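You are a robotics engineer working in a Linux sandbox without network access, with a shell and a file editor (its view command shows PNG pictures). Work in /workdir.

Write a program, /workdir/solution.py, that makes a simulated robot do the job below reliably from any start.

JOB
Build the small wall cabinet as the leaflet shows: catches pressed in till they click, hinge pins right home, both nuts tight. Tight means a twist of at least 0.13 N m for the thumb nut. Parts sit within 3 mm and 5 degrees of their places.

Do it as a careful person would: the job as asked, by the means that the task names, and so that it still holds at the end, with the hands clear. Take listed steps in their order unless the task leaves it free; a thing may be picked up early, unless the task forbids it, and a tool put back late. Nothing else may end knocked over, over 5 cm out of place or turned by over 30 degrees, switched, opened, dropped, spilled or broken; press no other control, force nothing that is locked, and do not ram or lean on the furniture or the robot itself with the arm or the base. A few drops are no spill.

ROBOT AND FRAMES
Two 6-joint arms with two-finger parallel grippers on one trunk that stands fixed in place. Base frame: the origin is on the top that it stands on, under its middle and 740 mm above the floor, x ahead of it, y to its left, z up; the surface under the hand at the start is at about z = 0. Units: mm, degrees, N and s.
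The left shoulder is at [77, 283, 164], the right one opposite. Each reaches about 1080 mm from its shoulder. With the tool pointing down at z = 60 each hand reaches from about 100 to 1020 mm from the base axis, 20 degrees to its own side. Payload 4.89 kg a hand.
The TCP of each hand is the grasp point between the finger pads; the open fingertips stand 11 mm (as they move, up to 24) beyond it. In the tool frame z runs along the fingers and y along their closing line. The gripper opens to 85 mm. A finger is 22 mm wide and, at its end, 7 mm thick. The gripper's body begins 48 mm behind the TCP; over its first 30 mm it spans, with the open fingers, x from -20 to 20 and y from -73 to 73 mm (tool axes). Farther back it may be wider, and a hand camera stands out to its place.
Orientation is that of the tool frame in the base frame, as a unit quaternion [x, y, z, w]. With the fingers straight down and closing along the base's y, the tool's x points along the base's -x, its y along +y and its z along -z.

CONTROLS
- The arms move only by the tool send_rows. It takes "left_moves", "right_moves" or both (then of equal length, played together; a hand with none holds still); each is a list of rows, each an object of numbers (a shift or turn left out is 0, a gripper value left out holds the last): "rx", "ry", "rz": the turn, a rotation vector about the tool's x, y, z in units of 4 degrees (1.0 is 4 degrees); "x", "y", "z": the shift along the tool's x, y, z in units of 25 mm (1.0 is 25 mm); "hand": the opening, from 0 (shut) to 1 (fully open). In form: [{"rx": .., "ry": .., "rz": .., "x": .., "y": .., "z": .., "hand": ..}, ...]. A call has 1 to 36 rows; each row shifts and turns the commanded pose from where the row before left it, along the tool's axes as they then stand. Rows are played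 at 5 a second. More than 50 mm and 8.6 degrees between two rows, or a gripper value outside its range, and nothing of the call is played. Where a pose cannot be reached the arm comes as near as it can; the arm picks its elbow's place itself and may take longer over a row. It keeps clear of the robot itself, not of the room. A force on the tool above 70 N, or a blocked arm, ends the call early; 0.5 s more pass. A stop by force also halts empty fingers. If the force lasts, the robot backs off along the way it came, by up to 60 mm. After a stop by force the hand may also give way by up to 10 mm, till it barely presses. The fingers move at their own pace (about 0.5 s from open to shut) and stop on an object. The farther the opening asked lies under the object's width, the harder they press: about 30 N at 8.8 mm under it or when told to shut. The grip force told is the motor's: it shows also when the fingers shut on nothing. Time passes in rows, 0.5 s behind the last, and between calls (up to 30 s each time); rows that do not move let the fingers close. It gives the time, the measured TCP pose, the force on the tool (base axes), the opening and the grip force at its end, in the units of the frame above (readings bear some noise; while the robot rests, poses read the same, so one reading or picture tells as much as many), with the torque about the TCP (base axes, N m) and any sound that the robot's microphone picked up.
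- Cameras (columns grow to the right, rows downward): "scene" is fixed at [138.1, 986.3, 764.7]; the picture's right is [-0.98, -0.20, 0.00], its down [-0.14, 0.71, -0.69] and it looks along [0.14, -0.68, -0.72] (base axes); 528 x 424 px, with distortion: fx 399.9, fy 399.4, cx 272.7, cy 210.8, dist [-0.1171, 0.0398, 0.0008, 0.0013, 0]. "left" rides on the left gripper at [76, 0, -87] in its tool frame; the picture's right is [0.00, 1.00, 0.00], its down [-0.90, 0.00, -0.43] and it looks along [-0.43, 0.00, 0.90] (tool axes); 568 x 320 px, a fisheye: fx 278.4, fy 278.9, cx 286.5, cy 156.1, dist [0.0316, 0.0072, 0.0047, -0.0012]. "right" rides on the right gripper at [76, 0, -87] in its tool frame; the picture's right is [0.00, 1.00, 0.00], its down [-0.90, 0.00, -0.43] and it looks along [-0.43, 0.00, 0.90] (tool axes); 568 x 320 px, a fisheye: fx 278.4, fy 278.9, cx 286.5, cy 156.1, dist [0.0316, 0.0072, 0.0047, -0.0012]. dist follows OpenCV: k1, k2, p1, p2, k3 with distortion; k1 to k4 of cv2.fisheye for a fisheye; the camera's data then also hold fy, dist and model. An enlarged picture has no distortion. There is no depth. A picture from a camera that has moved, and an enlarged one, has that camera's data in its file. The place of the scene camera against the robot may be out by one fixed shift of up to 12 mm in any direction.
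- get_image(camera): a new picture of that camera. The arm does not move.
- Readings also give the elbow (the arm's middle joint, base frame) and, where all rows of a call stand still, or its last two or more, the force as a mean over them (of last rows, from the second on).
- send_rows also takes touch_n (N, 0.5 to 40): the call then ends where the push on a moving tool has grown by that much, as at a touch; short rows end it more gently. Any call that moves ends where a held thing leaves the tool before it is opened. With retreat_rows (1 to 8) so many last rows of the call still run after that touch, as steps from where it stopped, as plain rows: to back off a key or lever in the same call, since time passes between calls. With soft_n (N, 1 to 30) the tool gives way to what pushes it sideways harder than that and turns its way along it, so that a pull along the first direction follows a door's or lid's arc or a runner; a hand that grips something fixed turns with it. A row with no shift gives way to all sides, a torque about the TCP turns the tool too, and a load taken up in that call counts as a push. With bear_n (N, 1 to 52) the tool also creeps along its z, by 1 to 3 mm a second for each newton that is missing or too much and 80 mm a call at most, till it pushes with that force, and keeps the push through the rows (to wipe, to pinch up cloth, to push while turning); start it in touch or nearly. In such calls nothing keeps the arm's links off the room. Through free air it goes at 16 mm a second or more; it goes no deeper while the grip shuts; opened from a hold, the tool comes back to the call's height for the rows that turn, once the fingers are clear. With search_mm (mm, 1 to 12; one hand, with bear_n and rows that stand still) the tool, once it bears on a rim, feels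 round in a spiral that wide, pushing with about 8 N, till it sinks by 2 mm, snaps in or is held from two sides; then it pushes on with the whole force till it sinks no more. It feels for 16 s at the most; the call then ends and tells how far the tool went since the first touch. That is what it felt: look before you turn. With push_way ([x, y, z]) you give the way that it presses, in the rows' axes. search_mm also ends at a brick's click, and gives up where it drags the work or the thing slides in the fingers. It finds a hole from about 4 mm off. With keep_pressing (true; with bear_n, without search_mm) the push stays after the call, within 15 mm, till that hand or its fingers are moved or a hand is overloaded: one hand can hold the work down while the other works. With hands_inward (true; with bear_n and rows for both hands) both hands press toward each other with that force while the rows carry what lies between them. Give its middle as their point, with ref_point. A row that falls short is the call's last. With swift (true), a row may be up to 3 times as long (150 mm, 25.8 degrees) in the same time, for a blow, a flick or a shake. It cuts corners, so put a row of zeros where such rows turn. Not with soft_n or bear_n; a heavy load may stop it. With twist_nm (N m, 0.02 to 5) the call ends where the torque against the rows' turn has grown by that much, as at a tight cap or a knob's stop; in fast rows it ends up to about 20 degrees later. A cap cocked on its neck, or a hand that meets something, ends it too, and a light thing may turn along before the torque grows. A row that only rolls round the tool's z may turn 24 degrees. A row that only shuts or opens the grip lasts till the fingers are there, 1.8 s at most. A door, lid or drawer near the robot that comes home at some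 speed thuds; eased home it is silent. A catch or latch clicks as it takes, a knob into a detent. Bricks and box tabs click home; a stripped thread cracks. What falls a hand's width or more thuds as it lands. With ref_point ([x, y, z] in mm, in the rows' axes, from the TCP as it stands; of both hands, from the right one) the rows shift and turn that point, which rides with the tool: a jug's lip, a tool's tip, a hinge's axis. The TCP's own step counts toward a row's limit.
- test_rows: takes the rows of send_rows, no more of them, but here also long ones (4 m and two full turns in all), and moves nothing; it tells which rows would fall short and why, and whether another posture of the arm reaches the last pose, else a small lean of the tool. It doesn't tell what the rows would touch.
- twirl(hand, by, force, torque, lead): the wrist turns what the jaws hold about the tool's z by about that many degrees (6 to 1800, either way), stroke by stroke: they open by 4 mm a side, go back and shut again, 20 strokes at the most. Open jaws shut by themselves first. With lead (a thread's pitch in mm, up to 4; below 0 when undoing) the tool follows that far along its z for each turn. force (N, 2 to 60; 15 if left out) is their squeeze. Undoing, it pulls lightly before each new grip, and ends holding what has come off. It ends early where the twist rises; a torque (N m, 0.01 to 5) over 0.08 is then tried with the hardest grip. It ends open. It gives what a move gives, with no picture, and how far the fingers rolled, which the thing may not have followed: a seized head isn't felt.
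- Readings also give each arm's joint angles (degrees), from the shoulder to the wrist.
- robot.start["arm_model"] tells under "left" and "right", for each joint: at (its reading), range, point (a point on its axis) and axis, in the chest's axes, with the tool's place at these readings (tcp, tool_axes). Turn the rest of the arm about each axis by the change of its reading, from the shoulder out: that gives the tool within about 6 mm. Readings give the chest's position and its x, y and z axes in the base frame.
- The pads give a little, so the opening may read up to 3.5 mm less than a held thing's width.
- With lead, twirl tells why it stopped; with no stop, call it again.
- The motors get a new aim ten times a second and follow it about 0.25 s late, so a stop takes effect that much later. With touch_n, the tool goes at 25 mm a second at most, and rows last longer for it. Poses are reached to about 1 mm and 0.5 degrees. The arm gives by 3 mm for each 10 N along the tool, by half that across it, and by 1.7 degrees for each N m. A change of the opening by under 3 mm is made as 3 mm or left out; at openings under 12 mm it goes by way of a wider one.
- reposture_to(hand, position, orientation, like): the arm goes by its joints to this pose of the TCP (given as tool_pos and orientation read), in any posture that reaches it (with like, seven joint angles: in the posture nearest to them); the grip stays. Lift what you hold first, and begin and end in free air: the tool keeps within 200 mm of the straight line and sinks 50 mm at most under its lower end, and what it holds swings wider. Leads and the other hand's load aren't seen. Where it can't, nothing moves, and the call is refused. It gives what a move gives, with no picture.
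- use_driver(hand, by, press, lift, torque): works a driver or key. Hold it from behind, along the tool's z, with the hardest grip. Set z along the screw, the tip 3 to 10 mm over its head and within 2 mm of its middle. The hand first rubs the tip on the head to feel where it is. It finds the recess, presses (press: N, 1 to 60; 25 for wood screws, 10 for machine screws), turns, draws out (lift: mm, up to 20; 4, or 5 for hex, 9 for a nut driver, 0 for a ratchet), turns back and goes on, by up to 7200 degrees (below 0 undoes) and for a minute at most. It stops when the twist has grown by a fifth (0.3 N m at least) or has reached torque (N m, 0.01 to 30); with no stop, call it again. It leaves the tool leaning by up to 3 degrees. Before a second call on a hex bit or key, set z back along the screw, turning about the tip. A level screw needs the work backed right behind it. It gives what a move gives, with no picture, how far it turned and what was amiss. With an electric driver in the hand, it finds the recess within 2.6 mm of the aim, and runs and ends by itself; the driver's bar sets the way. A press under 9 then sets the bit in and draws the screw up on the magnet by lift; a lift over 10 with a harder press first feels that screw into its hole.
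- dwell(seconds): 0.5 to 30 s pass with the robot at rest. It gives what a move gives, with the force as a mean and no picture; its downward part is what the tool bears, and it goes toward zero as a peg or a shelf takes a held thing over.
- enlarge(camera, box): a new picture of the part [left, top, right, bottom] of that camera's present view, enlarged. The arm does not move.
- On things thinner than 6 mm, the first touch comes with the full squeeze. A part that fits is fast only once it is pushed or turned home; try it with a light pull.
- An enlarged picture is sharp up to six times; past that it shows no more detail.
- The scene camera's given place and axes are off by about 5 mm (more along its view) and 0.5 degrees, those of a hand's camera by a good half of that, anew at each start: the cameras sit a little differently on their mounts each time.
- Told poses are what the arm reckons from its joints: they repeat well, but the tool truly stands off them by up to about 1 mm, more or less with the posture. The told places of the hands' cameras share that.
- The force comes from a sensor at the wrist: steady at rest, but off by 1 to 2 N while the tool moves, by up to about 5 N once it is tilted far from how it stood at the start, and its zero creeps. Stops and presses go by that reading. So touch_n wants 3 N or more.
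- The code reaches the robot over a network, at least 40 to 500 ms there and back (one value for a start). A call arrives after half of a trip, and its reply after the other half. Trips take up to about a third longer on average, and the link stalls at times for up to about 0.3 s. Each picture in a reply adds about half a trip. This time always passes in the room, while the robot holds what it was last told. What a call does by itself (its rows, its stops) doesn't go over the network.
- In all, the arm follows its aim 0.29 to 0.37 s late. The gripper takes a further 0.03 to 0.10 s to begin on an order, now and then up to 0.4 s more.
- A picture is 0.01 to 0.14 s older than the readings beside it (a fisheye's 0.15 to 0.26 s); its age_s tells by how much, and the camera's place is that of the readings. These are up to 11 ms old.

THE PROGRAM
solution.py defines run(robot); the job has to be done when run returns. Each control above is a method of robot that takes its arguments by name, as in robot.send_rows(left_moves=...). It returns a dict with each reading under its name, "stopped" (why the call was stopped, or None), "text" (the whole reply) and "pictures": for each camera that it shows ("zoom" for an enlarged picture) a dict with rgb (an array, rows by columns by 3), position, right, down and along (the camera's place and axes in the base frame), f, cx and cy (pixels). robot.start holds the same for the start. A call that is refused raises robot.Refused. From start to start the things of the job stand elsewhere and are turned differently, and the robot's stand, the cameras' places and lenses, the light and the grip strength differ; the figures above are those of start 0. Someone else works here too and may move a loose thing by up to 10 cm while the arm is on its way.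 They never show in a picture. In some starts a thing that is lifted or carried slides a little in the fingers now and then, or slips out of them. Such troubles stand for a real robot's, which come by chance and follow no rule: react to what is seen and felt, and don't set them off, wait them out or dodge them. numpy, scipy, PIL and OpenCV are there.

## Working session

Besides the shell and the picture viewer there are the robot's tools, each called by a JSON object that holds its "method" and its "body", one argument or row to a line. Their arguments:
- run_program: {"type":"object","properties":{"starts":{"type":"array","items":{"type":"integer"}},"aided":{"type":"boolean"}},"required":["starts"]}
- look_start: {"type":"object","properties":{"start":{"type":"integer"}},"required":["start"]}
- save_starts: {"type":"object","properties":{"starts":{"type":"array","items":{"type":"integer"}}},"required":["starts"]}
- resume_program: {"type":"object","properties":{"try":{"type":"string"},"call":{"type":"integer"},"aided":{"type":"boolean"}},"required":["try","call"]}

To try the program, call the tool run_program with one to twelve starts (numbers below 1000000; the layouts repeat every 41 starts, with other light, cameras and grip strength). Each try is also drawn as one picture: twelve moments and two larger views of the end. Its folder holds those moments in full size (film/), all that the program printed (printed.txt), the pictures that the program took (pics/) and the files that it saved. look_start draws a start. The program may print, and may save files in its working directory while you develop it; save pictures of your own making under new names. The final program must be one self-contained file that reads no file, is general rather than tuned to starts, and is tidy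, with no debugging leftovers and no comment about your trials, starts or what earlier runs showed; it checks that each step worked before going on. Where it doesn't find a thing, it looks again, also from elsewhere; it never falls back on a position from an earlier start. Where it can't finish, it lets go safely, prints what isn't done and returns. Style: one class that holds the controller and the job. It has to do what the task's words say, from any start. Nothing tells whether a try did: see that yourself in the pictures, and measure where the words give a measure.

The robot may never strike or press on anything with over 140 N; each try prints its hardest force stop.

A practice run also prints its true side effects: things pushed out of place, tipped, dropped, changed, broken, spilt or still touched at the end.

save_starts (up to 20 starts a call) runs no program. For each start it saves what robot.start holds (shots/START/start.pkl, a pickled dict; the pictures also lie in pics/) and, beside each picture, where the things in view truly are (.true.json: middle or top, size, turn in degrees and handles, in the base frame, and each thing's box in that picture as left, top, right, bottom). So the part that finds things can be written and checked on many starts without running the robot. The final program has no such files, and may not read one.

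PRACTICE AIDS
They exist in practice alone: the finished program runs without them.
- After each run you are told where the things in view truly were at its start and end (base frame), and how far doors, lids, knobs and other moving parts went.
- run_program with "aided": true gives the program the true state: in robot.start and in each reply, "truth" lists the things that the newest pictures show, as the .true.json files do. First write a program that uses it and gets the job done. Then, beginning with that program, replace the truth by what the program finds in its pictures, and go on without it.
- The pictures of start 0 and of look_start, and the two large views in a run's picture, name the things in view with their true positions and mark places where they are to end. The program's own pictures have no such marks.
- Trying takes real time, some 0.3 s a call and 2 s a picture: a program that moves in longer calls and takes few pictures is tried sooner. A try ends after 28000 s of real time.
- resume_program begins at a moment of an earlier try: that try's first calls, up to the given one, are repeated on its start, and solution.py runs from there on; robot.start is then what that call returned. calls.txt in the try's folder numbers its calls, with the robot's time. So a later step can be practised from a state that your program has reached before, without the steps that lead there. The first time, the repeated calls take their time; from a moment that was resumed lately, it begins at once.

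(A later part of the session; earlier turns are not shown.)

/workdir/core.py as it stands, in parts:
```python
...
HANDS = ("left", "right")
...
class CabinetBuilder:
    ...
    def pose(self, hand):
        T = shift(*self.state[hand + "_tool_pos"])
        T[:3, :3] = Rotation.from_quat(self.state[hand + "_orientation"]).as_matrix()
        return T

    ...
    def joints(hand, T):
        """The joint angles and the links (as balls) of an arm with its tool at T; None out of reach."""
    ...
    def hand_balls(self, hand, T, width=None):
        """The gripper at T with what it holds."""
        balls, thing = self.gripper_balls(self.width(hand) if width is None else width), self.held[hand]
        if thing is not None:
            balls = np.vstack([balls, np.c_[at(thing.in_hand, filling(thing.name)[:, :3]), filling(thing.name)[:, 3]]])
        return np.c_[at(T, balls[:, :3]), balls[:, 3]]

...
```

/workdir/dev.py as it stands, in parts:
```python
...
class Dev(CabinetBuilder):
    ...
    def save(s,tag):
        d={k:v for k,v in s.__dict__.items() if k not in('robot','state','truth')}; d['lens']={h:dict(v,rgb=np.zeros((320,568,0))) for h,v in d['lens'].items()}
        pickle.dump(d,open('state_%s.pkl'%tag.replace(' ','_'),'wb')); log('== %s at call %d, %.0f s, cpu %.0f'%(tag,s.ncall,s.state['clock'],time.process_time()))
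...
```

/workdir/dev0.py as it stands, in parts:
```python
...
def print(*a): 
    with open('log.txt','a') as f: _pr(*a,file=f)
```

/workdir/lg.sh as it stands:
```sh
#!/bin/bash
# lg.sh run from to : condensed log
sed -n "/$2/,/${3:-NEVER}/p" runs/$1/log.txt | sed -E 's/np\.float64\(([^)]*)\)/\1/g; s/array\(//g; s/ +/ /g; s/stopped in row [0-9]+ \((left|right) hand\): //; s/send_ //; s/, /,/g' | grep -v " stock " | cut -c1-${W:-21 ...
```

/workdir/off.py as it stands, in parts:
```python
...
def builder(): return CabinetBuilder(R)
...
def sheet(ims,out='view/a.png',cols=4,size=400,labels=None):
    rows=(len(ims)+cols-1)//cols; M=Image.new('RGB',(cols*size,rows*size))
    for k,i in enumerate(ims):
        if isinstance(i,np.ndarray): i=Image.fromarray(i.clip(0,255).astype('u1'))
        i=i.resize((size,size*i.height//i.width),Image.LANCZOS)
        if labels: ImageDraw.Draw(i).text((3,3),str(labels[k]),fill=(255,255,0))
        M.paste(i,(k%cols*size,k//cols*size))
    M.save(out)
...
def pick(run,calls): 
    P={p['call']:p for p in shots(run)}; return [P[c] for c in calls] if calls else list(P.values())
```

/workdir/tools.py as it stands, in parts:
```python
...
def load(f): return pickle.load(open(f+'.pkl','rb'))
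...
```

View /workdir/view/a.png

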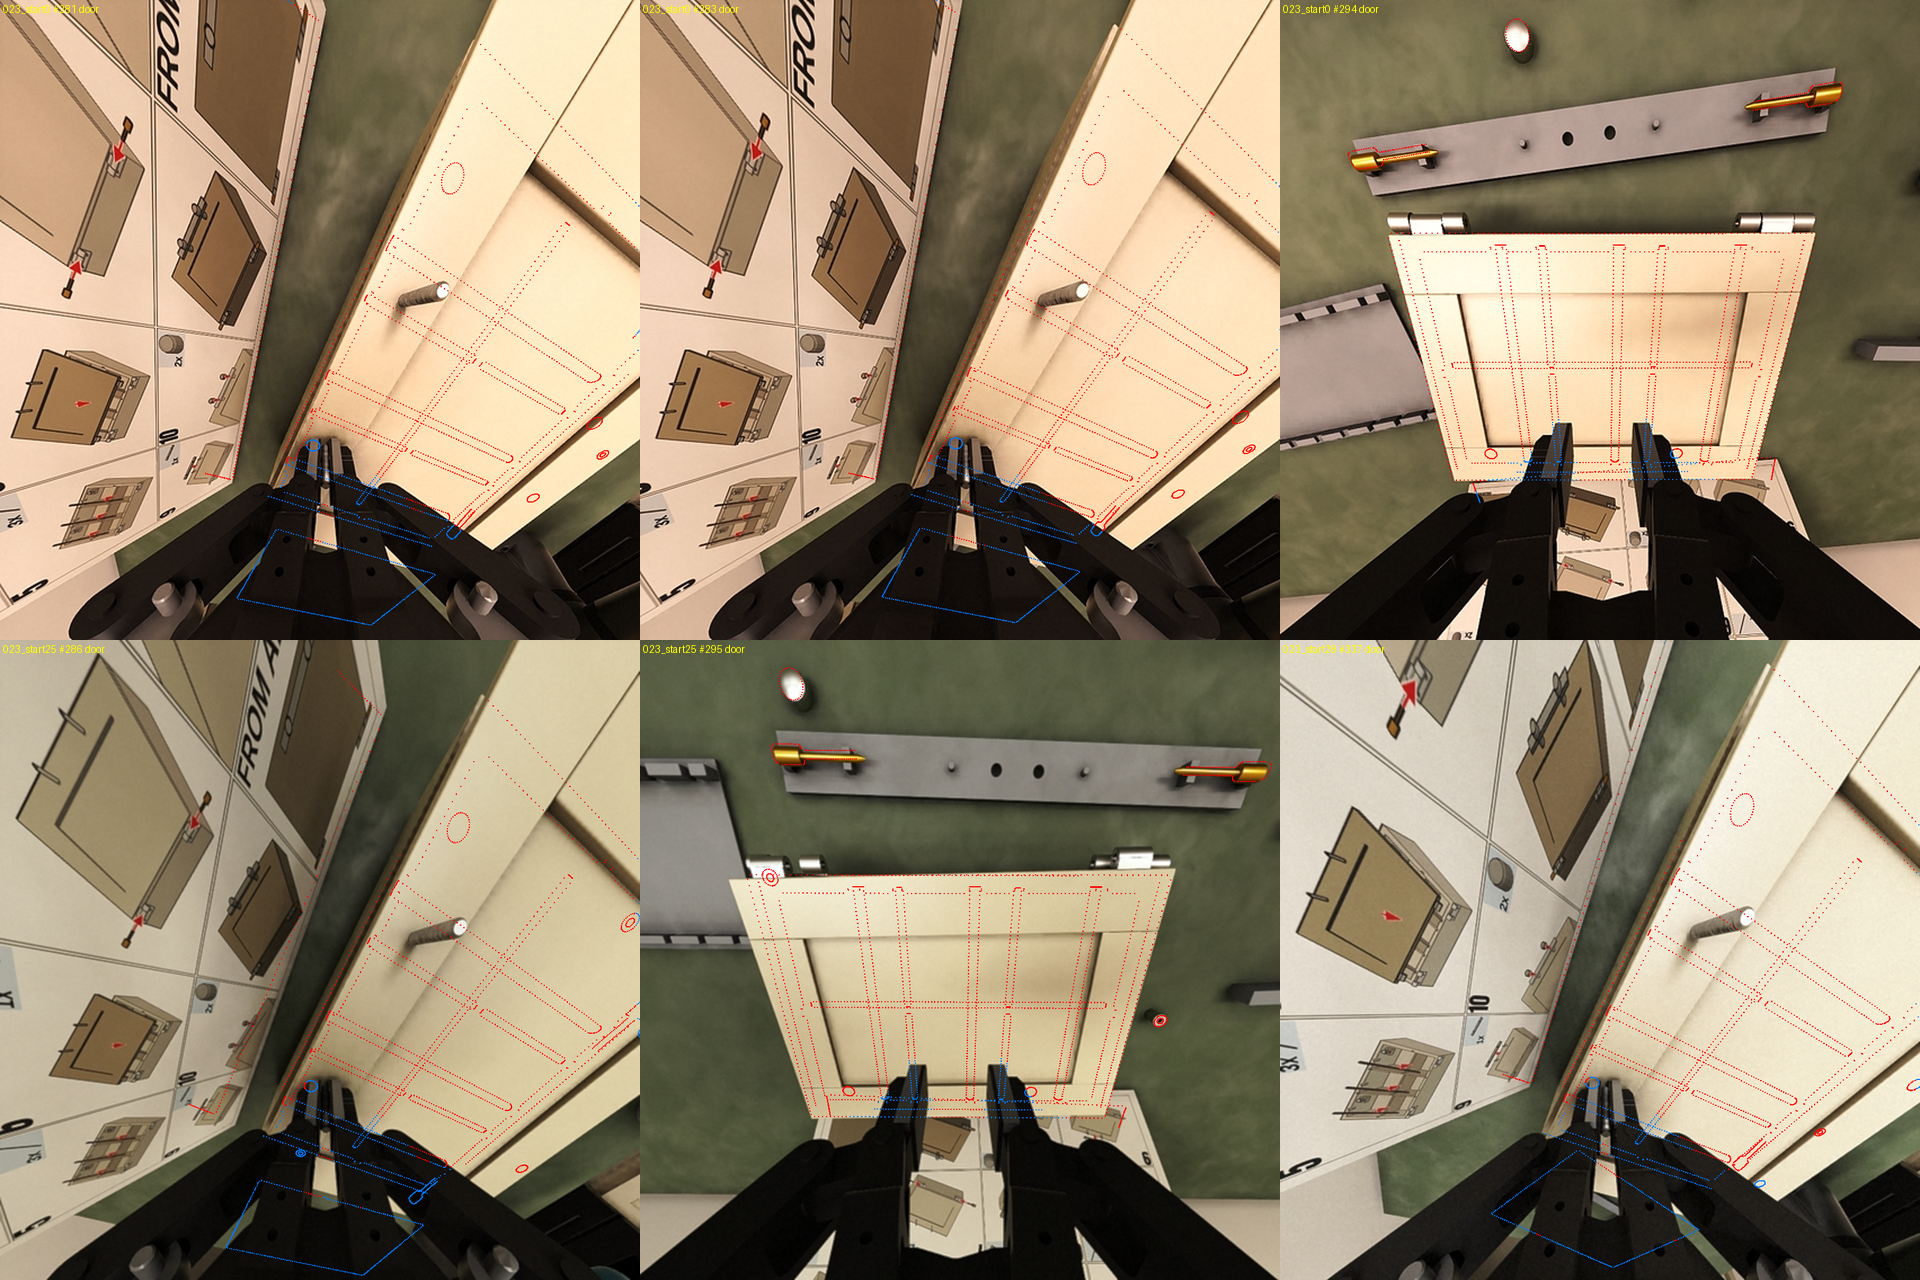

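```bash
cd /workdir && for n in 0 1 5 14; do echo "--- $n"; W=170 ./lg.sh 023_start$n "== hinge pin 1" "== spacer 1" | grep -v "^ *#[0-9]* [0-9]*s .*w [0-9.]* | *$" | head -$((n<2?12:30)); done
```

```text
--- 0
== hinge pin 1 at call 295,506 s,cpu 79
#297 pick pin left 868 lean 0 at [-29. -0. 19.]
#298 pin examine [(2.1,0.58,[216.1,13.7,24. ]),90.3,0.0)]
#306 grip 12.0 [-0.3 0.9 3.9] [ 0.08 0.1 -1.1 ]
#311 cabinet 0.44 0.99 [406.27 161.71 0.03] -97.27
#314 cabinet 0.78 0.98 [406.49 160.88 0.11] -97.35
#317 cabinet 0.44 0.99 [406.28 161.79 0.11] -97.32
#320 cabinet 0.78 0.96 [406.32 160.89 0.1 ] -97.34
#320 SETBACK hinge pin 1 the cabinet could not be measured
#323 cabinet 0.44 0.99 [405.86 161.85 0.1 ] -97.31
#326 cabinet 0.78 0.95 [406.3 160.9 -0.02] -97.33
#329 cabinet 0.45 1.0 [406.3 161.78 -0.02] -97.32
--- 1
== hinge pin 1 at call 409,871 s,cpu 169
#411 pick pin left 866 lean 0 at [-29. -0. 19.]
#412 pin examine [(2.6,0.61,[215. ,12.1,24. ]),89.9,0.0)]
#418 grip 12.0 [-1.5 0.4 3. ] [ 0.03 -0.09 -0.63]
#423 cabinet 0.42 1.0 [411.99 179.34 -0.08] -92.02
#426 cabinet 0.79 0.95 [411.74 179.08 -0.06] -92.08
#429 cabinet 0.43 1.0 [412. 179.65 -0.06] -92.05
#432 cabinet 0.79 0.95 [411.64 179.23 -0.05] -92.07
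#432 SETBACK hinge pin 1 the cabinet could not be measured
#435 cabinet 0.43 1.0 [411.99 179.74 -0.06] -92.03
#438 cabinet 0.79 0.95 [411.87 178.98 -0.02] -92.07
#441 cabinet 0.42 1.0 [411.84 179.78 -0.02] -92.03
--- 5
== hinge pin 1 at call 452,1010 s,cpu 113
#454 pick pin left 869 lean 0 at [-29. -0. 19.]
#455 pin examine [(3.2,0.61,[165.5,12.5,24. ]),90.2,0.0)]
#460 grip 12.1 [ 0.4 -0.6 0.8] [-0.21 0.37 -0.33]
#465 cabinet 0.5 0.99 [350.88 176.05 0.47] 4.31
#472 pin 54.29 [-54.29 -0.52 -0.43] [-0.1 -0.4 -0.1]
#474 cabinet 0.44 0.9 [351.03 176.06 0.48] 4.23
#474 no glance
#474 pin 40.47 [-40.47 -0.28 -0.17] [ 0.8 0.1 -2.2]
#476 cabinet 0.58 0.98 [350.64 175.94 0.58] 4.11
#476 pin -0.5 [0.5 0.13 0.21] [ 2. -0.9 -3.8]
== hinge pin 2 at call 480,1067 s,cpu 115
#487 pick pin left 778 lean 27 at [-24. 0. 22.]
#488 pin examine [(2.8,0.63,[165.5,332.4,24. ]),-90.6,0.0)]
#496 grip 11.7 [ 1.2 -0.5 1.2] [ 0.14 -0.24 -0.42]
#504 down -0.44
#508 pick pin left 866 lean 0 at [-29. -0. 19.]
#509 pin examine [(0.7,0.33,[154.3,-99.3,6. ]),60.2,-0.2)]
#514 grip 11.7 [-0.3 0.3 0.4] [-0.34 0.33 -0.12]
#519 cabinet 0.52 1.0 [350.91 175.73 0.55] 4.17
#523 pin 53.84 [-53.84 -0.24 -0.14] [-0.1 0. -0.6]
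#525 cabinet 0.45 0.99 [358.03 177.47 0.7 ] 5.48
#525 no glance
#525 pin 40.63 [-40.64 0.13 -0.56] [-2.4 -0.4 0.6]
#527 cabinet 0.22 0.34 [358.25 166.35 0.65] 0.07
#527 no glance
#527 pin -1.14 [ 1.14 0.57 -0.52] [-4.5 -1.3 0.3]
 #528 1177s l [196.6,46.6,105.6] F [-0.1,-0.2,-0.3] T [0.04,-0.03,0.01] w 21.4 | heard: thud
== spacer 1 at call 531,1181 s,cpu 121
--- 14
== hinge pin 1 at call 355,729 s,cpu 121
 #357 737s l [167.7,-16.5,139.8] F [-1.1,0.8,0.3] T [-0.13,-0.17,0.01] w 26.0 | hardest press of base,trunk or arm so far: 75 N / stops so far: 1
#357 pick pin left 851 lean 0 at [-29. -0. 19.]
#358 pin examine [(0.8,0.83,[165.1,12.4,23.9]),89.9,0.0)]
 #359 739s l [165.0,-16.8,71.2] F [-0.9,0.6,0.2] T [-0.11,-0.13,0.03] w 26.0 | hardest press of base,trunk or arm so far: 75 N / stops so far: 1
 #360 741s l [165.1,-17.3,71.0] F [-0.8,0.2,0.4] T [-0.04,-0.13,-0.01] w 26.0 | hardest press of base,trunk or arm so far: 75 N / stops so far: 1
 #361 743s l [165.0,-17.2,71.1] F [-1.1,0.4,-0.4] T [-0.08,-0.17,0.01] w 26.0 | hardest press of base,trunk or arm so far: 75 N / stops so far: 1
 #362 745s l [165.0,-17.1,71.1] F [-0.9,0.6,-0.3] T [-0.09,-0.14,0.01] w 26.0 | hardest press of base,trunk or arm so far: 75 N / stops so far: 1
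 #363 748s l touch_n=6 [164.9,-17.2,42.9] F [-0.6,0.6,0.3] T [-0.1,-0.1,0.02] w 26.0 | hardest press of base,trunk or arm so far: 75 N / stops so far: 1
 #364 749s l [164.9,-17.1,43.4] F [-1.0,0.5,2.0] T [-0.03,-0.08,0.01] w 12.0 | hardest press of base,trunk or arm so far: 75 N / stops so far: 1
#364 grip 12.0 [-1. 0.5 2. ] [ 0.02 -0.11 -0.26]
 #365 750s l [164.5,-16.9,56.7] F [-1.1,0.7,-1.0] T [-0.12,-0.18,-0.02] w 12.0 | hardest press of base,trunk or arm so far: 75 N / stops so far: 1
 #366 752s l [164.9,-17.2,146.8] F [-1.0,0.4,-0.8] T [-0.08,-0.16,-0.01] w 12.0 | hardest press of base,trunk or arm so far: 75 N / stops so far: 1
 #368 757s l [554.7,225.1,126.8] F [-1.1,0.6,0.2] T [-0.1,-0.19,0.0] w 12.0 | hardest press of base,trunk or arm so far: 75 N / stops so far: 1
#369 cabinet 0.5 0.9 [334.87 109.32 -0.53] 179.86
 #371 759s l [553.1,226.4,103.8] F [-0.7,0.4,0.4] T [-0.08,-0.13,0.01] w 12.0 | hardest press of base,trunk or arm so far: 75 N / stops so far: 1
 #372 761s l [553.1,225.4,104.6] F [-0.8,0.2,-0.2] T [-0.03,-0.13,0.01] w 12.0 | hardest press of base,trunk or arm so far: 75 N / stops so far: 1
 #373 763s l [552.6,225.6,104.5] F [-1.0,0.5,-0.1] T [-0.06,-0.15,0.0] w 12.0 | hardest press of base,trunk or arm so far: 75 N / stops so far: 1
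 #374 765s l [552.9,225.6,104.5] F [-1.1,0.4,-0.5] T [-0.07,-0.16,0.0] w 12.0 | hardest press of base,trunk or arm so far: 75 N / stops so far: 1
#374 pin 53.77 [-53.77 -0.2 -0.07] [-1.1 0.4 -0.5]
 #375 767s l touch_n=12 [539.4,225.7,104.6] F [-0.3,0.5,-0.1] T [-0.08,-0.06,0.0] w 12.0 | hardest press of base,trunk or arm so far: 75 N / stops so far: 1
#376 cabinet 0.46 0.85 [335.09 109.34 -0.93] 179.87
#376 pin 40.06 [-40.06 -0.17 -0.57] [-0.3 0.5 -0.1]
 #377 772s l touch_n=12 [498.0,225.5,104.8] F [3.0,1.2,-1.5] T [-0.02,-0.16,-0.01] w 12.0 | hardest press of base,trunk or arm so far: 75 N / stops so far: 1
#378 cabinet 0.59 0.91 [334.46 109.03 -0.62] 179.87
#378 pin -0.71 [ 0.71 -0.15 -0.46] [ 3. 1.2 -1.5]
 #379 774s l [497.0,225.4,104.7] F [-0.5,1.0,-0.1] T [-0.15,-0.09,0.0] w 21.2 | hardest press of base,trunk or arm so far: 75 N / stops so far: 1
 #380 776s l [497.0,225.2,155.0] F [-0.6,0.2,-0.7] T [-0.04,-0.1,-0.02] w 21.2 | hardest press of base,trunk or arm so far: 75 N / stops so far: 1
 #382 777s dwell r seconds=0.5 [-48.7,-877.6,339.7] F [0.5,0.7,0.6] T [-0.11,0.11,0.01] w 14.8 | hardest press of base,trunk or arm so far: 75 N / stops so far: 1
== hinge pin 2 at call 382,777 s,cpu 123
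```

```bash
cd /workdir && sed -i 's/| grep -v " stock "/| sed -E "s#(\/ )?hardest press of base,trunk or arm so far: [0-9]+ N( \/ stops so far: [0-9]+)?##; s#(\/ )?stops so far: [0-9]+##" | grep -v "^ *#[0-9]* [0-9]*s .*w [0-9.]* | *$" | grep -v " stock "/' lg.sh && grep -l "hardest press" runs/023_*/log.txt; for n in 4 5 14; do echo "--- $n"; grep -m1 -B7 -A1 "hardest press\|met something" runs/023_start$n/log.txt | sed -E 's/ +/ /g' | cut -c1-330;  done; grep -h -o "stopped[^/]*" runs/023_*/log.txt | grep -v "touch\|twist" | sed -E 's/[0-9]+/N/g' | sort | uniq -c
```

```text
runs/023_start14/log.txt
runs/023_start4/log.txt
--- 4
#96 pick lying catch right 865 lean 0 at [ 3. 0. 18.]
#97 lying catch examine [(np.float64(5.4), np.float64(0.8), array([ 39.5, 168.9, 6.9]), np.float64(122.0), np.float64(0.0))]
 #101 209s send_ r touch_n=6 [37.3, 171.8, 24.9] F [-0.1, 0.1, 0.2] T [-0.01, -0.02, 0.01] w 28.0 | 
#102 grip 14.1 [-0.2 0.1 0.2] [-0.1 0.36 0.38]
 #111 228s send_ r touch_n=3.5 [433.3, 300.4, 25.9] F [0.2, 0.7, 0.2] T [-0.12, 0.03, 0.01] w 13.6 | stopped in row 7 (right hand): touch; 
#111 down 0.91
 #115 236s send_ r [699.6, -166.3, 341.6] F [-0.1, -0.3, -0.1] T [0.05, 0.02, 0.01] w 23.2 | stops so far: 1, the hardest at 70 N / stopped in row 20 (right hand): the force on the tool passed its limit at 70 N (the readings are from after the stop); the commanded pose is now the measured one
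#115 SETBACK catch 2 the hand met something on its way
 #117 240s send_ l [531.2, 390.1, 347.6] F [-0.8, 1.0, 1.1] T [-0.16, -0.14, 0.02] w 28.5 | the left wrist leant on something, up to 83 N / hardest press of base, trunk or arm so far: 83 N / stops so far: 2, the hardest at 70 N / stopped in row 14 (left hand): the arm was blocked; the commanded pose is now the measured one
--- 5
#647 nut examine []
#647 SETBACK nut 2 the nut was not where it had been seen
 #648 test left hand would fall short: row 6, 7, 8, 9, 10, 11, 12, 13, 14, 15, 16, 17 (row 6: the arm would meet the other arm; short by 32.0 mm and 6.0 degrees; another posture of the arm reaches the last pose)
 #649 test left hand would fall short: row 7, 8, 9, 10, 11, 12, 13, 14, 15, 16, 17, 18, 19 (row 7: the arm would meet the other arm; short by 32.0 mm and 6.0 degrees; another posture of the arm reaches the last 
 #650 test left hand would fall short: row 6, 7, 8, 9, 10, 11, 12, 13, 14, 15, 16, 17, 18, 19, 20, 21, 22, 23 (row 6: the arm would meet the other arm; short by 31.0 mm and 4.0 degrees; another posture of the ar
 #651 test left hand would fall short: row 11, 12, 13, 14, 15, 16, 17, 18, 19, 20, 21 (row 11: the arm would meet the other arm; short by 19.0 mm and 2.0 degrees; another posture of the arm reaches the last pose
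 #653 1466s send_ r [684.1, -232.8, 342.2] F [0.2, 0.2, -0.7] T [-0.02, 0.05, -0.03] w 34.3 | stops so far: 1, the hardest at 70 N / stopped in row 24 (right hand): the force on the tool passed its limit at 70 N (the readings are from after the stop); the commanded pose is now the measured one
#653 SETBACK nut 2 the hand met something on its way
 #655 1471s send_ l [450.0, 600.1, 400.4] F [-0.3, -0.1, 0.2] T [0.04, -0.02, 0.03] w 85.0 | stops so far: 1, the hardest at 70 N
--- 14
#93 SETBACK catch 2 the grip missed the lying catch
#98 pick lying catch left 842 lean 20 at [ 5. 0. 20.]
#99 lying catch examine []
#99 SETBACK catch 2 the lying catch was not where it had been seen
#120 stock [('cabinet', 338.0, 101.0, 179), ('leaflet', 542.0, 155.0, -2), ('door', 365.0, 526.0, 177), ('shelf', 238.0, -120.0, 178), ('shelf', 238.0, -155.0, 178), ('divider', 239.0, -87.0, 178), ('rail', 236.0, -190.0, 177), ('rail', 234.0, -225.0, 177), ('rail', 232.0, -261.0, 177), ('bar', 260.0, -327.0, 3), ('pin', 165.0, 
#124 pick lying catch right 793 lean 50 at [18. 0. 18.]
#125 lying catch examine [(np.float64(2.8), np.float64(0.65), array([ 18.3, 280.2, 6.9]), np.float64(-49.2), np.float64(0.0))]
 #129 299s send_ r touch_n=6 [40.2, 257.3, 53.8] F [3.0, -1.2, 1.1] T [0.03, 0.26, 0.07] w 28.1 | the right forearm leant on something, up to 77 N / hardest press of base, trunk or arm so far: 75 N / stops so far: 1 / stopped in row 5 (right hand): the arm was blocked (forearm on something outside); the commanded pose is now the
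#129 grip 28.1 [ 3. -1.2 1.1] [ 13.12 1.63 -29.41]
      9 stopped in row N (left hand): it sank and bears again, or is held from two sides; the commanded pose is now the measured one
      1 stopped in row N (left hand): the arm was blocked (hand on something outside); the commanded pose is now the measured one
      2 stopped in row N (left hand): the arm was blocked; the commanded pose is now the measured one
      2 stopped in row N (left hand): the held thing left the tool; the commanded pose is now the measured one
      9 stopped in row N (right hand): it sank and bears again, or is held from two sides; the commanded pose is now the measured one
      1 stopped in row N (right hand): the arm was blocked (forearm on something outside); the commanded pose is now the measured one
     10 stopped in row N (right hand): the force on the tool passed its limit at N N (the readings are from after the stop); the commanded pose is now the measured one
      1 stopped in row N (right hand): the held thing left the tool; the commanded pose is now the measured one
      1 stopped: it has come off its thread and is still held
      6 stopped: the grip shut on nothing
```

```bash
cd /workdir && ls runs/023_start4/film | head -20; grep -A8 "#115 SETBACK" runs/023_start4/log.txt | sed -E 's/ +/ /g' | cut -c1-200; python3 - <<'E'
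from off import *
ims=[Image.open('shots/%d/pics/'%n+[f for f in sorted(os.listdir('shots/%d/pics'%n)) if f.endswith('scene.png')][0]).convert('RGB') for n in (4,5,14,0)]
M=Image.new('RGB',(1584,1272))
for k,i in enumerate(ims): M.paste(i.resize((792,636),Image.BICUBIC),(k%2*792,k//2*636))
M.save('view/a.png')
E
```

```text
00_0s.png
01_63s.png
02_103s.png
03_152s.png
04_213s.png
05_299s.png
06_374s.png
07_516s.png
08_719s.png
09_888s.png
10_1071s.png
11_1256s.png
#115 SETBACK catch 2 the hand met something on its way
 #117 240s send_ l [531.2, 390.1, 347.6] F [-0.8, 1.0, 1.1] T [-0.16, -0.14, 0.02] w 28.5 | the left wrist leant on something, up to 83 N / hardest press of base, trunk or arm so far: 83 N / stops so 
#117 SETBACK catch 2 the hand met something on its way
 #119 242s send_ l [529.4, 386.0, 349.0] F [-0.9, 0.7, 0.6] T [-0.11, -0.12, -0.02] w 28.5 | the left wrist leant on something, up to 54 N / hardest press of base, trunk or arm so far: 83 N / stops so
#119 SETBACK catch 2 the hand met something on its way
 #121 243s send_ l [528.5, 382.3, 350.6] F [-1.0, 0.7, 0.3] T [-0.12, -0.12, -0.01] w 28.5 | the left wrist leant on something, up to 57 N / hardest press of base, trunk or arm so far: 83 N / stops so
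#121 SETBACK catch 2 the hand met something on its way
 #122 244s dwell r seconds=0.5 [699.3, -164.8, 343.5] F [-0.8, 0.0, 0.8] T [-0.01, -0.08, 0.0] w 23.2 | the left wrist leant on something, up to 14 N / hardest press of base, trunk or arm so far: 83 N
== shelf 1 at call 122, 244 s, cpu 59
```

View /workdir/view/a.png

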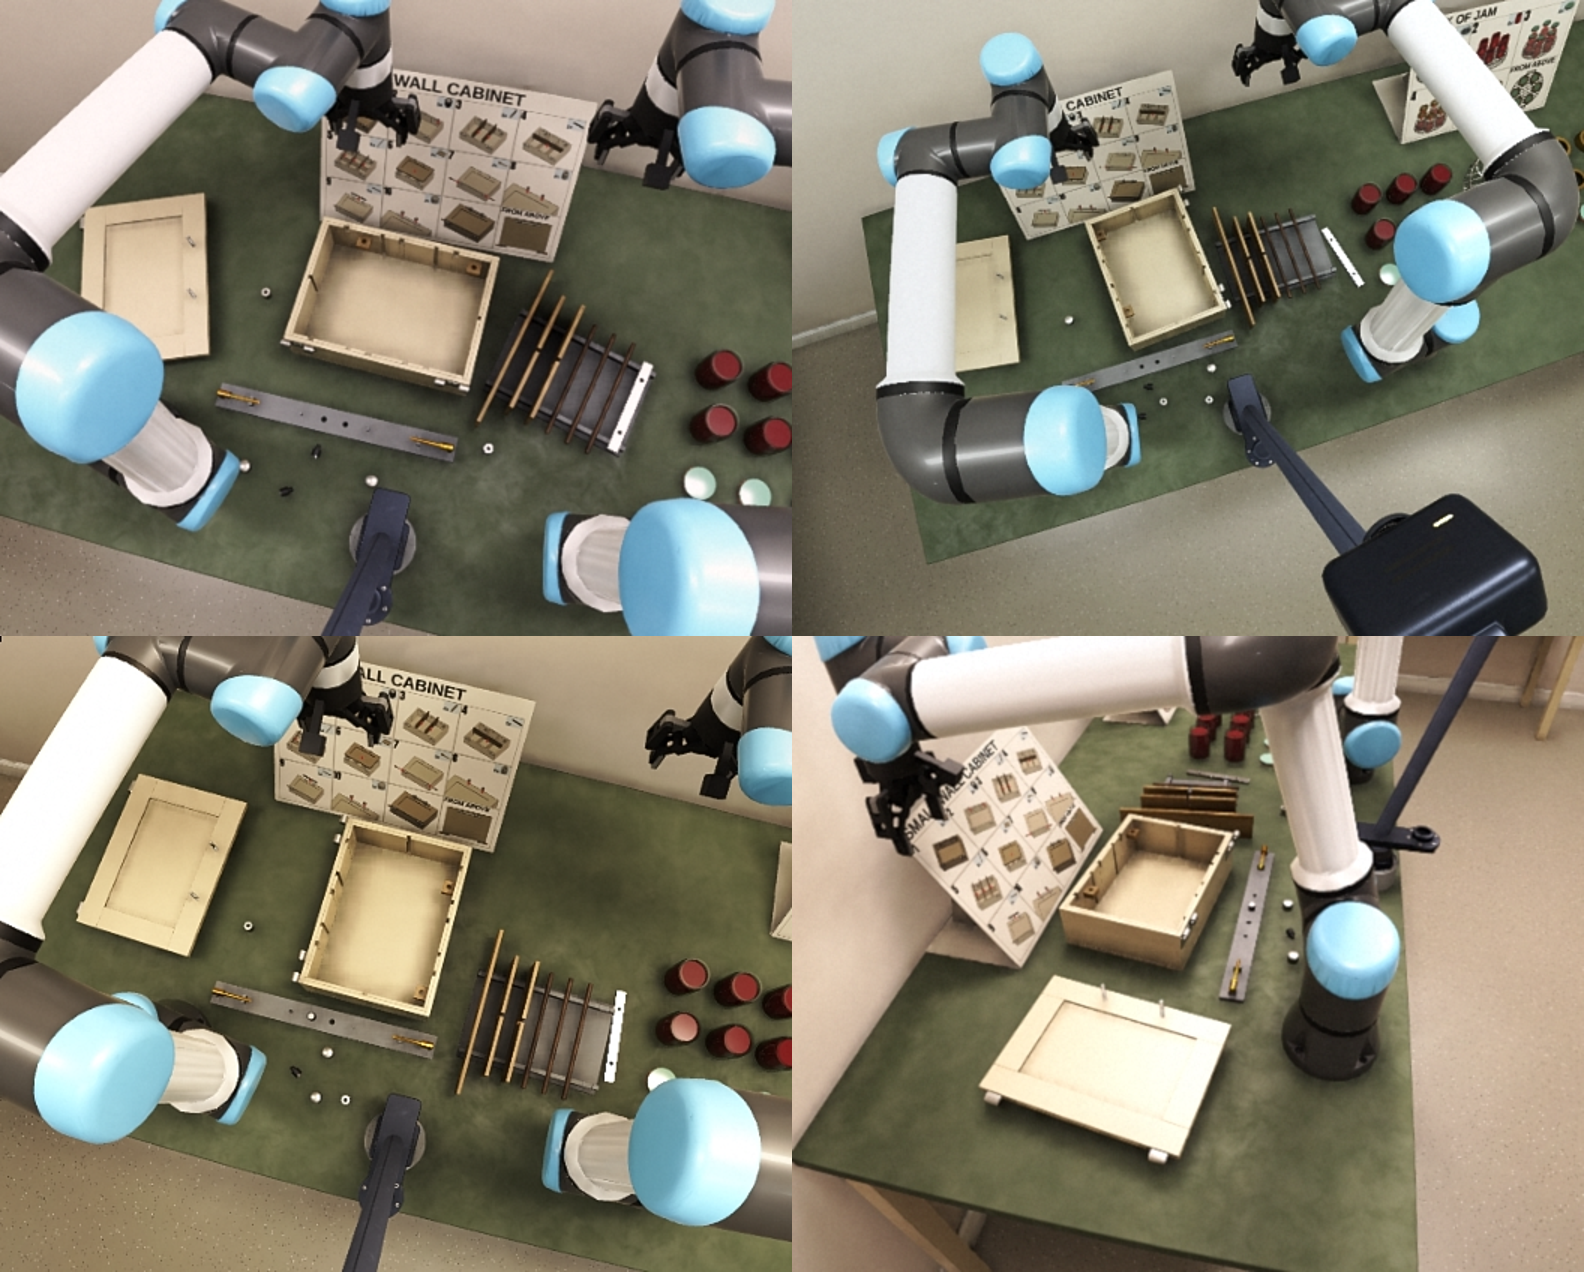

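```bash
cd /workdir && ls runs/023_start14 | grep -v "^p[0-9]\|^state"; sed -n '129,131p' runs/023_start14/calls.txt | cut -c1-300; python3 - <<'E'
from off import *
L=pickle.load(open('layouts.pkl','rb'))
print([ (n,[round(t['centre'][0]) for t in L[n] if t['name']=='leaflet']) for n in L])
s=builder()
for n in (4,5,14):
    d=pickle.load(open('runs/023_start%d/state_catch_1.pkl'%n,'rb')); print(n,[t.pose[:2,3] for t in d['things'] if t.name=='leaflet'])
# start poses
for n in range(30):
    st=pickle.load(open('shots/%d/start.pkl'%n,'rb')); s.state=st; m=[]
    for h in HANDS:
        a=s.joints(h,s.pose(h)); B=np.vstack([*a[1:],s.hand_balls(h,s.pose(h))]); m.append(round((B[:,0]+B[:,3]).max()))
    print(n,m,end='; ')
p=pick('runs/023_start14',[125])[0]; T=p['tool']; print(T.round(2)); T[:3,3]=(40.2,257.3,53.8); a=s.joints('right',T); print(a[0]); print(a[2].round()); print(a[3].round())
E
```

```text
calls.txt
film
film.png
log.txt
pics
printed.txt
solution.py
129 299.3 s send_rows
130 300.4 s send_rows
131 302.3 s send_rows
[(0, []), (1, [661]), (2, []), (3, [634]), (4, []), (5, [634]), (6, []), (7, []), (8, []), (9, []), (10, []), (11, []), (12, []), (13, []), (14, []), (15, []), (16, []), (17, []), (18, []), (19, []), (20, []), (21, []), (22, []), (23, []), (24, []), (25, []), (26, []), (27, []), (28, []), (29, [])]
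4 [array([529.2 ,  33.54])]
5 [array([538.13, 162.87])]
14 [array([541.98, 155.46])]
0 [730, 575]; 1 [592, 634]; 2 [258, 434]; 3 [603, 622]; 4 [585, 558]; 5 [566, 645]; 6 [584, 643]; 7 [559, 605]; 8 [657, 469]; 9 [679, 545]; 10 [571, 589]; 11 [512, 599]; 12 [605, 569]; 13 [567, 632]; 14 [566, 623]; 15 [580, 615]; 16 [511, 280]; 17 [648, 578]; 18 [702, 589]; 19 [598, 656]; 20 [568, 679]; 21 [558, 617]; 22 [667, 576]; 23 [598, 553]; 24 [602, 444]; 25 [580, 632]; 26 [582, 584]; 27 [599, 716]; 28 [563, 583]; 29 [638, 500]; [[ -0.49   0.64  -0.59  88.3 ]
 [  0.41   0.77   0.49 220.8 ]
 [  0.77   0.    -0.64  88.8 ]
 [  0.     0.     0.     1.  ]]
[ 64.11  35.4  111.62 163.19  42.06 111.28]
[[  43. -138.  510.   60.]
 [ 105. -168.  510.   60.]
 [ 168. -198.  510.   60.]
 [ 168. -198.  510.   42.]
 [ 178. -174.  469.   42.]
 [ 189. -150.  428.   42.]
 [ 200. -125.  387.   42.]
 [ 211. -101.  346.   42.]
 [ 222.  -77.  305.   42.]
 [ 233.  -52.  264.   42.]
 [ 243.  -28.  223.   42.]
 [ 254.   -4.  182.   42.]]
[[254.  -4. 182.  42.]
 [216.  15. 182.  42.]
 [178.  33. 182.  42.]
 [140.  52. 182.  42.]
 [140.  52. 182.  42.]
 [161.  95. 195.  42.]
 [182. 138. 209.  42.]
 [191. 131. 219.  40.]
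 [168. 150. 194.  40.]
 [146. 169. 170.  40.]
 [123. 188. 145.  40.]]
```

```bash
cd /workdir && for n in 1 14 15; do echo "--- $n"; grep -B9 -A3 "grip missed" runs/023_start$n/log.txt | sed -E 's/np\.float64\(([^)]*)\)/\1/g; s/array\(//g; s/ +/ /g; s/, /,/g' | grep -v "stock\|test\|send_ . \[" | grep -B3 -A2 "grip missed" | cut -c1-200;  done; grep -h " grip " runs/023_*/log.txt | awk '{print $3}' | sort -n | uniq -c | awk '{printf "%s:%s ",$2,$1}'
```

```text
--- 1
#68 standing catch examine [(0.5,0.53,[130.3,25.3,10.5]),0.0,0.0)]
 #72 164s send_ l touch_n=6 [130.4,28.4,34.0] F [0.1,0.0,0.1] T [0.0,0.02,0.02] w 28.4 | 
#73 grip 0.0 [-0.2 -0.1 0.2] [-0.02 -0.72 0.09]
#75 SETBACK catch 1 the grip missed the standing catch
#79 pick standing catch right 870 lean 0 at [-3. 0. 24.]
#80 standing catch examine []
--- 14
#86 lying catch examine [(2.9,0.58,[ 68.7,193.7,6.9]),-121.3,0.0)]
 #90 188s send_ r touch_n=6 [67.0,190.6,25.0] F [0.4,0.0,0.6] T [0.0,0.07,0.02] w 27.6 | 
#91 grip 0.0 [0.3 0.2 0.7] [ 0.01 -0.14 0.3 ]
#93 SETBACK catch 2 the grip missed the lying catch
#98 pick lying catch left 842 lean 20 at [ 5. 0. 20.]
#99 lying catch examine []
--
#125 lying catch examine [(2.8,0.65,[ 18.3,280.2,6.9]),-49.2,0.0)]
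 #129 299s send_ r touch_n=6 [40.2,257.3,53.8] F [3.0,-1.2,1.1] T [0.03,0.26,0.07] w 28.1 | the right forearm leant on something,up to 77 N / hardest press of base,trunk or arm so far: 75 N / stops so
#129 grip 28.1 [ 3. -1.2 1.1] [ 13.12 1.63 -29.41]
#131 SETBACK catch 2 the grip missed the lying catch
--- 15
#47 lying catch examine [(5.1,0.72,[100. ,119.4,6.9]),-2.1,0.0)]
 #51 100s send_ r touch_n=6 [117.4,118.2,24.3] F [-1.3,0.1,0.5] T [0.05,-0.19,-0.01] w 27.5 | 
#52 grip 0.0 [-1.2 0.1 0.6] [-0.42 -0.52 0.45]
#54 SETBACK catch 1 the grip missed the lying catch
#58 pick lying catch left 794 lean 50 at [18. 0. 18.]
#59 lying catch examine []
0.0:3 catch:4 twirl:6 5.5:5 5.6:7 5.9:12 6.0:18 6.1:6 7.4:3 7.5:6 7.6:15 7.7:9 7.8:3 11.5:2 11.6:5 11.7:3 11.8:1 12.0:10 12.1:4 12.7:1 12.8:1 13.1:1 13.2:4 13.3:1 13.6:9 13.7:12 13.9:3 14.0:24 14.1:17 15.9:2 16.0:8 16.1:1 16.4:1 16.5:1 19.2:2 19.5:1 19.6:9 19.7:2 19.9:1 20.0:8 20.8:1 20.9:1 28.1:1 
```

```bash
cd /workdir && python3 - <<'E'
from off import *
ims=[];labs=[]
def crop(run,c,name,r=70):
    p=pick('runs/023_start%d'%run,[c])[0]; s=builder(); s.mount[p['hand']]=p['mount']
    ims.append(p['rgb']); labs.append('%d #%d'%(run,c))
for run,c in ((1,68),(1,80),(14,86),(14,99),(15,47),(15,59)): crop(run,c,0)
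sheet(ims,cols=3,size=500,labels=labs)
E
W=170 ./lg.sh 023_start1 "== catch 1" "== catch 2" | head -24
```

```text
== catch 1 at call 44,97 s,cpu 50
#46 pick lying catch right 773 lean 50 at [18. 0. 18.]
#47 lying catch examine [(0.4,0.7,[155.3,141.3,6.9]),157.4,0.0)]
#53 grip 14.0 [-0.9 -1.4 -0.3] [-0.08 -0.09 0.53]
 #61 134s r touch_n=3.5 [142.4,12.9,30.1] F [1.4,1.5,1.1] T [-0.12,0.16,0.08] w 14.0 | touch; 
#61 down 2.43
#67 pick standing catch left 870 lean 0 at [-3. 0. 24.]
#68 standing catch examine [(0.5,0.53,[130.3,25.3,10.5]),0.0,0.0)]
#73 grip 0.0 [-0.2 -0.1 0.2] [-0.02 -0.72 0.09]
#75 SETBACK catch 1 the grip missed the standing catch
#79 pick standing catch right 870 lean 0 at [-3. 0. 24.]
#80 standing catch examine []
#80 SETBACK catch 1 the standing catch was not where it had been seen
#107 pick lying catch right 884 lean 0 at [ 3. 0. 18.]
#108 lying catch examine [(1.8,0.85,[161.3,180. ,6.9]),147.5,0.0)]
#113 grip 14.0 [-0.4 -0.1 0.9] [-0.38 -0.23 0.03]
 #121 292s r touch_n=3.5 [203.0,-96.6,24.8] F [-0.7,-0.1,1.3] T [0.02,-0.08,-0.01] w 14.0 | touch; 
#121 down -0.54
#125 pick lying catch right 795 lean 50 at [18. 0. 18.]
#126 lying catch examine [(8.0,0.79,[ 198.3,-104.3,6.9]),120.0,-0.1)]
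#131 grip 14.0 [-0.5 0.9 0.3] [-0.19 0.03 0.38]
 #135 318s r [147.3,-2.4,95.2] F [0.0,-0.2,0.6] T [0.02,-0.03,-0.05] w 0.0 | the held thing left the tool; the commanded pose is now the measured one
#135 LOST lying catch [147.3 -2.4 95.2]
#135 SETBACK catch 1 the lying catch slipped out of the fingers
```

View /workdir/view/a.png

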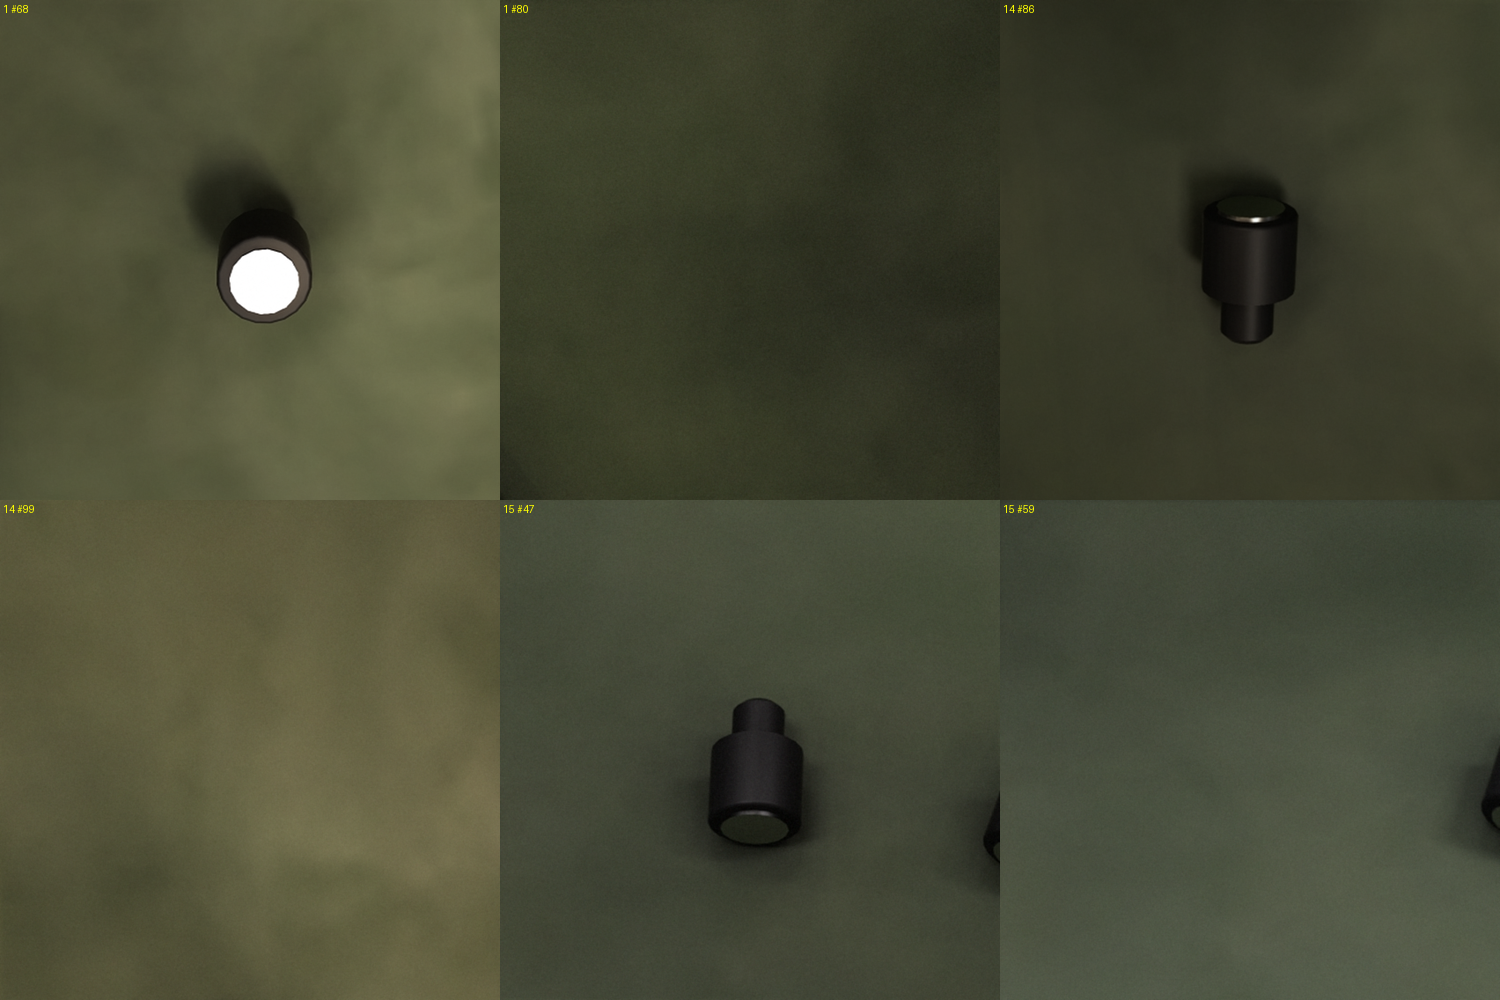

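```bash
cd /workdir && cat > solution.py <<'E'
from PIL import Image
def run(robot):
    s=robot.start
    for k in ('right_joint angles','right_elbow','left_joint angles','left_elbow','right_tool_pos'): print(k,s.get(k))
    p=robot.get_image(camera='scene')
E
```

```text
(no output)
```

{"method": "resume_program", "body": {
  "try": "023_start14",
  "call": 129
}}

```text
start 14: the program ran to its end; ended at 300 s after 1 calls; force stops 0; side effects: none; picture: runs/024_start14/film.png
truly, at the start (base frame, mm): small cabinet middle [357.0, 109.0, 46.0], turned 179.0 degrees; slotted shelf middle [238.0, -121.0, 42.0], turned -2.0 degrees; slotted shelf middle [237.0, -156.0, 42.0], turned -2.0 degrees; long divider middle [239.0, -86.0, 35.0], turned -2.0 degrees; guard rail middle [236.0, -191.0, 22.0], turned -92.0 degrees; guard rail middle [234.0, -226.0, 22.0], turned -92.0 degrees; guard rail middle [233.0, -261.0, 22.0], turned -92.0 degrees; small cabinet door middle [366.0, 533.0, 51.0], turned 177.0 degrees; hinge pin middle [165.0, 333.0, 24.0], turned 15.0 degrees; spacer middle [292.0, 343.0, 10.0], turned -178.0 degrees; hinge pin middle [165.0, 11.0, 24.0], turned 165.0 degrees; spacer middle [43.0, 97.0, 10.0], turned 132.0 degrees; pull bar middle [259.0, -328.0, 4.0], turned -178.0 degrees; magnet catch middle [165.0, 190.0, 12.0], turned -90.0 degrees; thumb nut middle [112.0, 148.0, 9.0], turned 71.0 degrees; magnet catch middle [68.0, 193.0, 7.0], turned 59.0 degrees
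truly, at the end (base frame, mm): small cabinet middle [335.0, 116.0, 46.0], turned 180.0 degrees; slotted shelf middle [238.0, -121.0, 42.0], turned -2.0 degrees; slotted shelf middle [237.0, -156.0, 42.0], turned -2.0 degrees; long divider middle [239.0, -86.0, 35.0], turned -2.0 degrees; guard rail middle [236.0, -191.0, 22.0], turned -92.0 degrees; guard rail middle [234.0, -226.0, 22.0], turned -92.0 degrees; guard rail middle [233.0, -261.0, 22.0], turned -92.0 degrees; small cabinet door middle [366.0, 533.0, 51.0], turned 177.0 degrees; hinge pin middle [165.0, 333.0, 24.0], turned 1.0 degrees; spacer middle [292.0, 343.0, 10.0], turned -178.0 degrees; hinge pin middle [165.0, 12.0, 24.0], turned 179.0 degrees; spacer middle [43.0, 97.0, 10.0], turned 132.0 degrees; pull bar middle [259.0, -328.0, 4.0], turned -178.0 degrees; magnet catch middle [222.0, 21.0, 73.0], turned 180.0 degrees; thumb nut middle [112.0, 148.0, 9.0], turned 71.0 degrees; magnet catch middle [17.0, 281.0, 7.0], turned 40.0 degrees
right_joint angles [65.2, 36.1, 0.0, 115.2, 178.2, 46.0, 125.3]
right_elbow [159.2, -190.2, 506.9]
left_joint angles [-74.9, -5.6, 0.0, 96.2, 90.6, 89.9, -0.1]
left_elbow [56.0, 378.0, 587.1]
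right_tool_pos [40.0, 257.2, 53.8]
```

```bash
cd /workdir && ls runs/024_start14/pics runs/024_start14/film; python3 -c "
from PIL import Image; import glob
f=sorted(glob.glob('runs/024_start14/pics/*scene.png'))[-1]
Image.open(f).resize((1056,848),Image.BICUBIC).save('view/a.png')"; grep -A3 "#125 lying" runs/023_start14/log.txt | cut -c1-420
```

```text
runs/024_start14/film:
00_0s.png
01_21s.png
02_59s.png
03_76s.png
04_96s.png
05_118s.png
06_135s.png
07_159s.png
08_190s.png
09_233s.png
10_278s.png
11_300s.png

runs/024_start14/pics:
159_scene.json
159_scene.png
#125 lying catch examine [(np.float64(2.8), np.float64(0.65), array([ 18.3, 280.2,   6.9]), np.float64(-49.2), np.float64(0.0))]
  #129 299s send_ r touch_n=6 [40.2, 257.3, 53.8] F [3.0, -1.2, 1.1] T [0.03, 0.26, 0.07] w 28.1 | the right forearm leant on something, up to 77 N / hardest press of base, trunk or arm so far: 75 N / stops so far: 1 / stopped in row 5 (right hand): the arm was blocked (forearm on something outside); the commanded pose is now the measured one
#129   grip 28.1 [ 3.  -1.2  1.1] [ 13.12   1.63 -29.41]
  #130 300s send_ r  [40.2, 257.3, 53.9] F [2.9, -1.2, 1.3] T [0.01, 0.24, 0.06] w 28.1 | hardest press of base, trunk or arm so far: 75 N / stops so far: 1
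```

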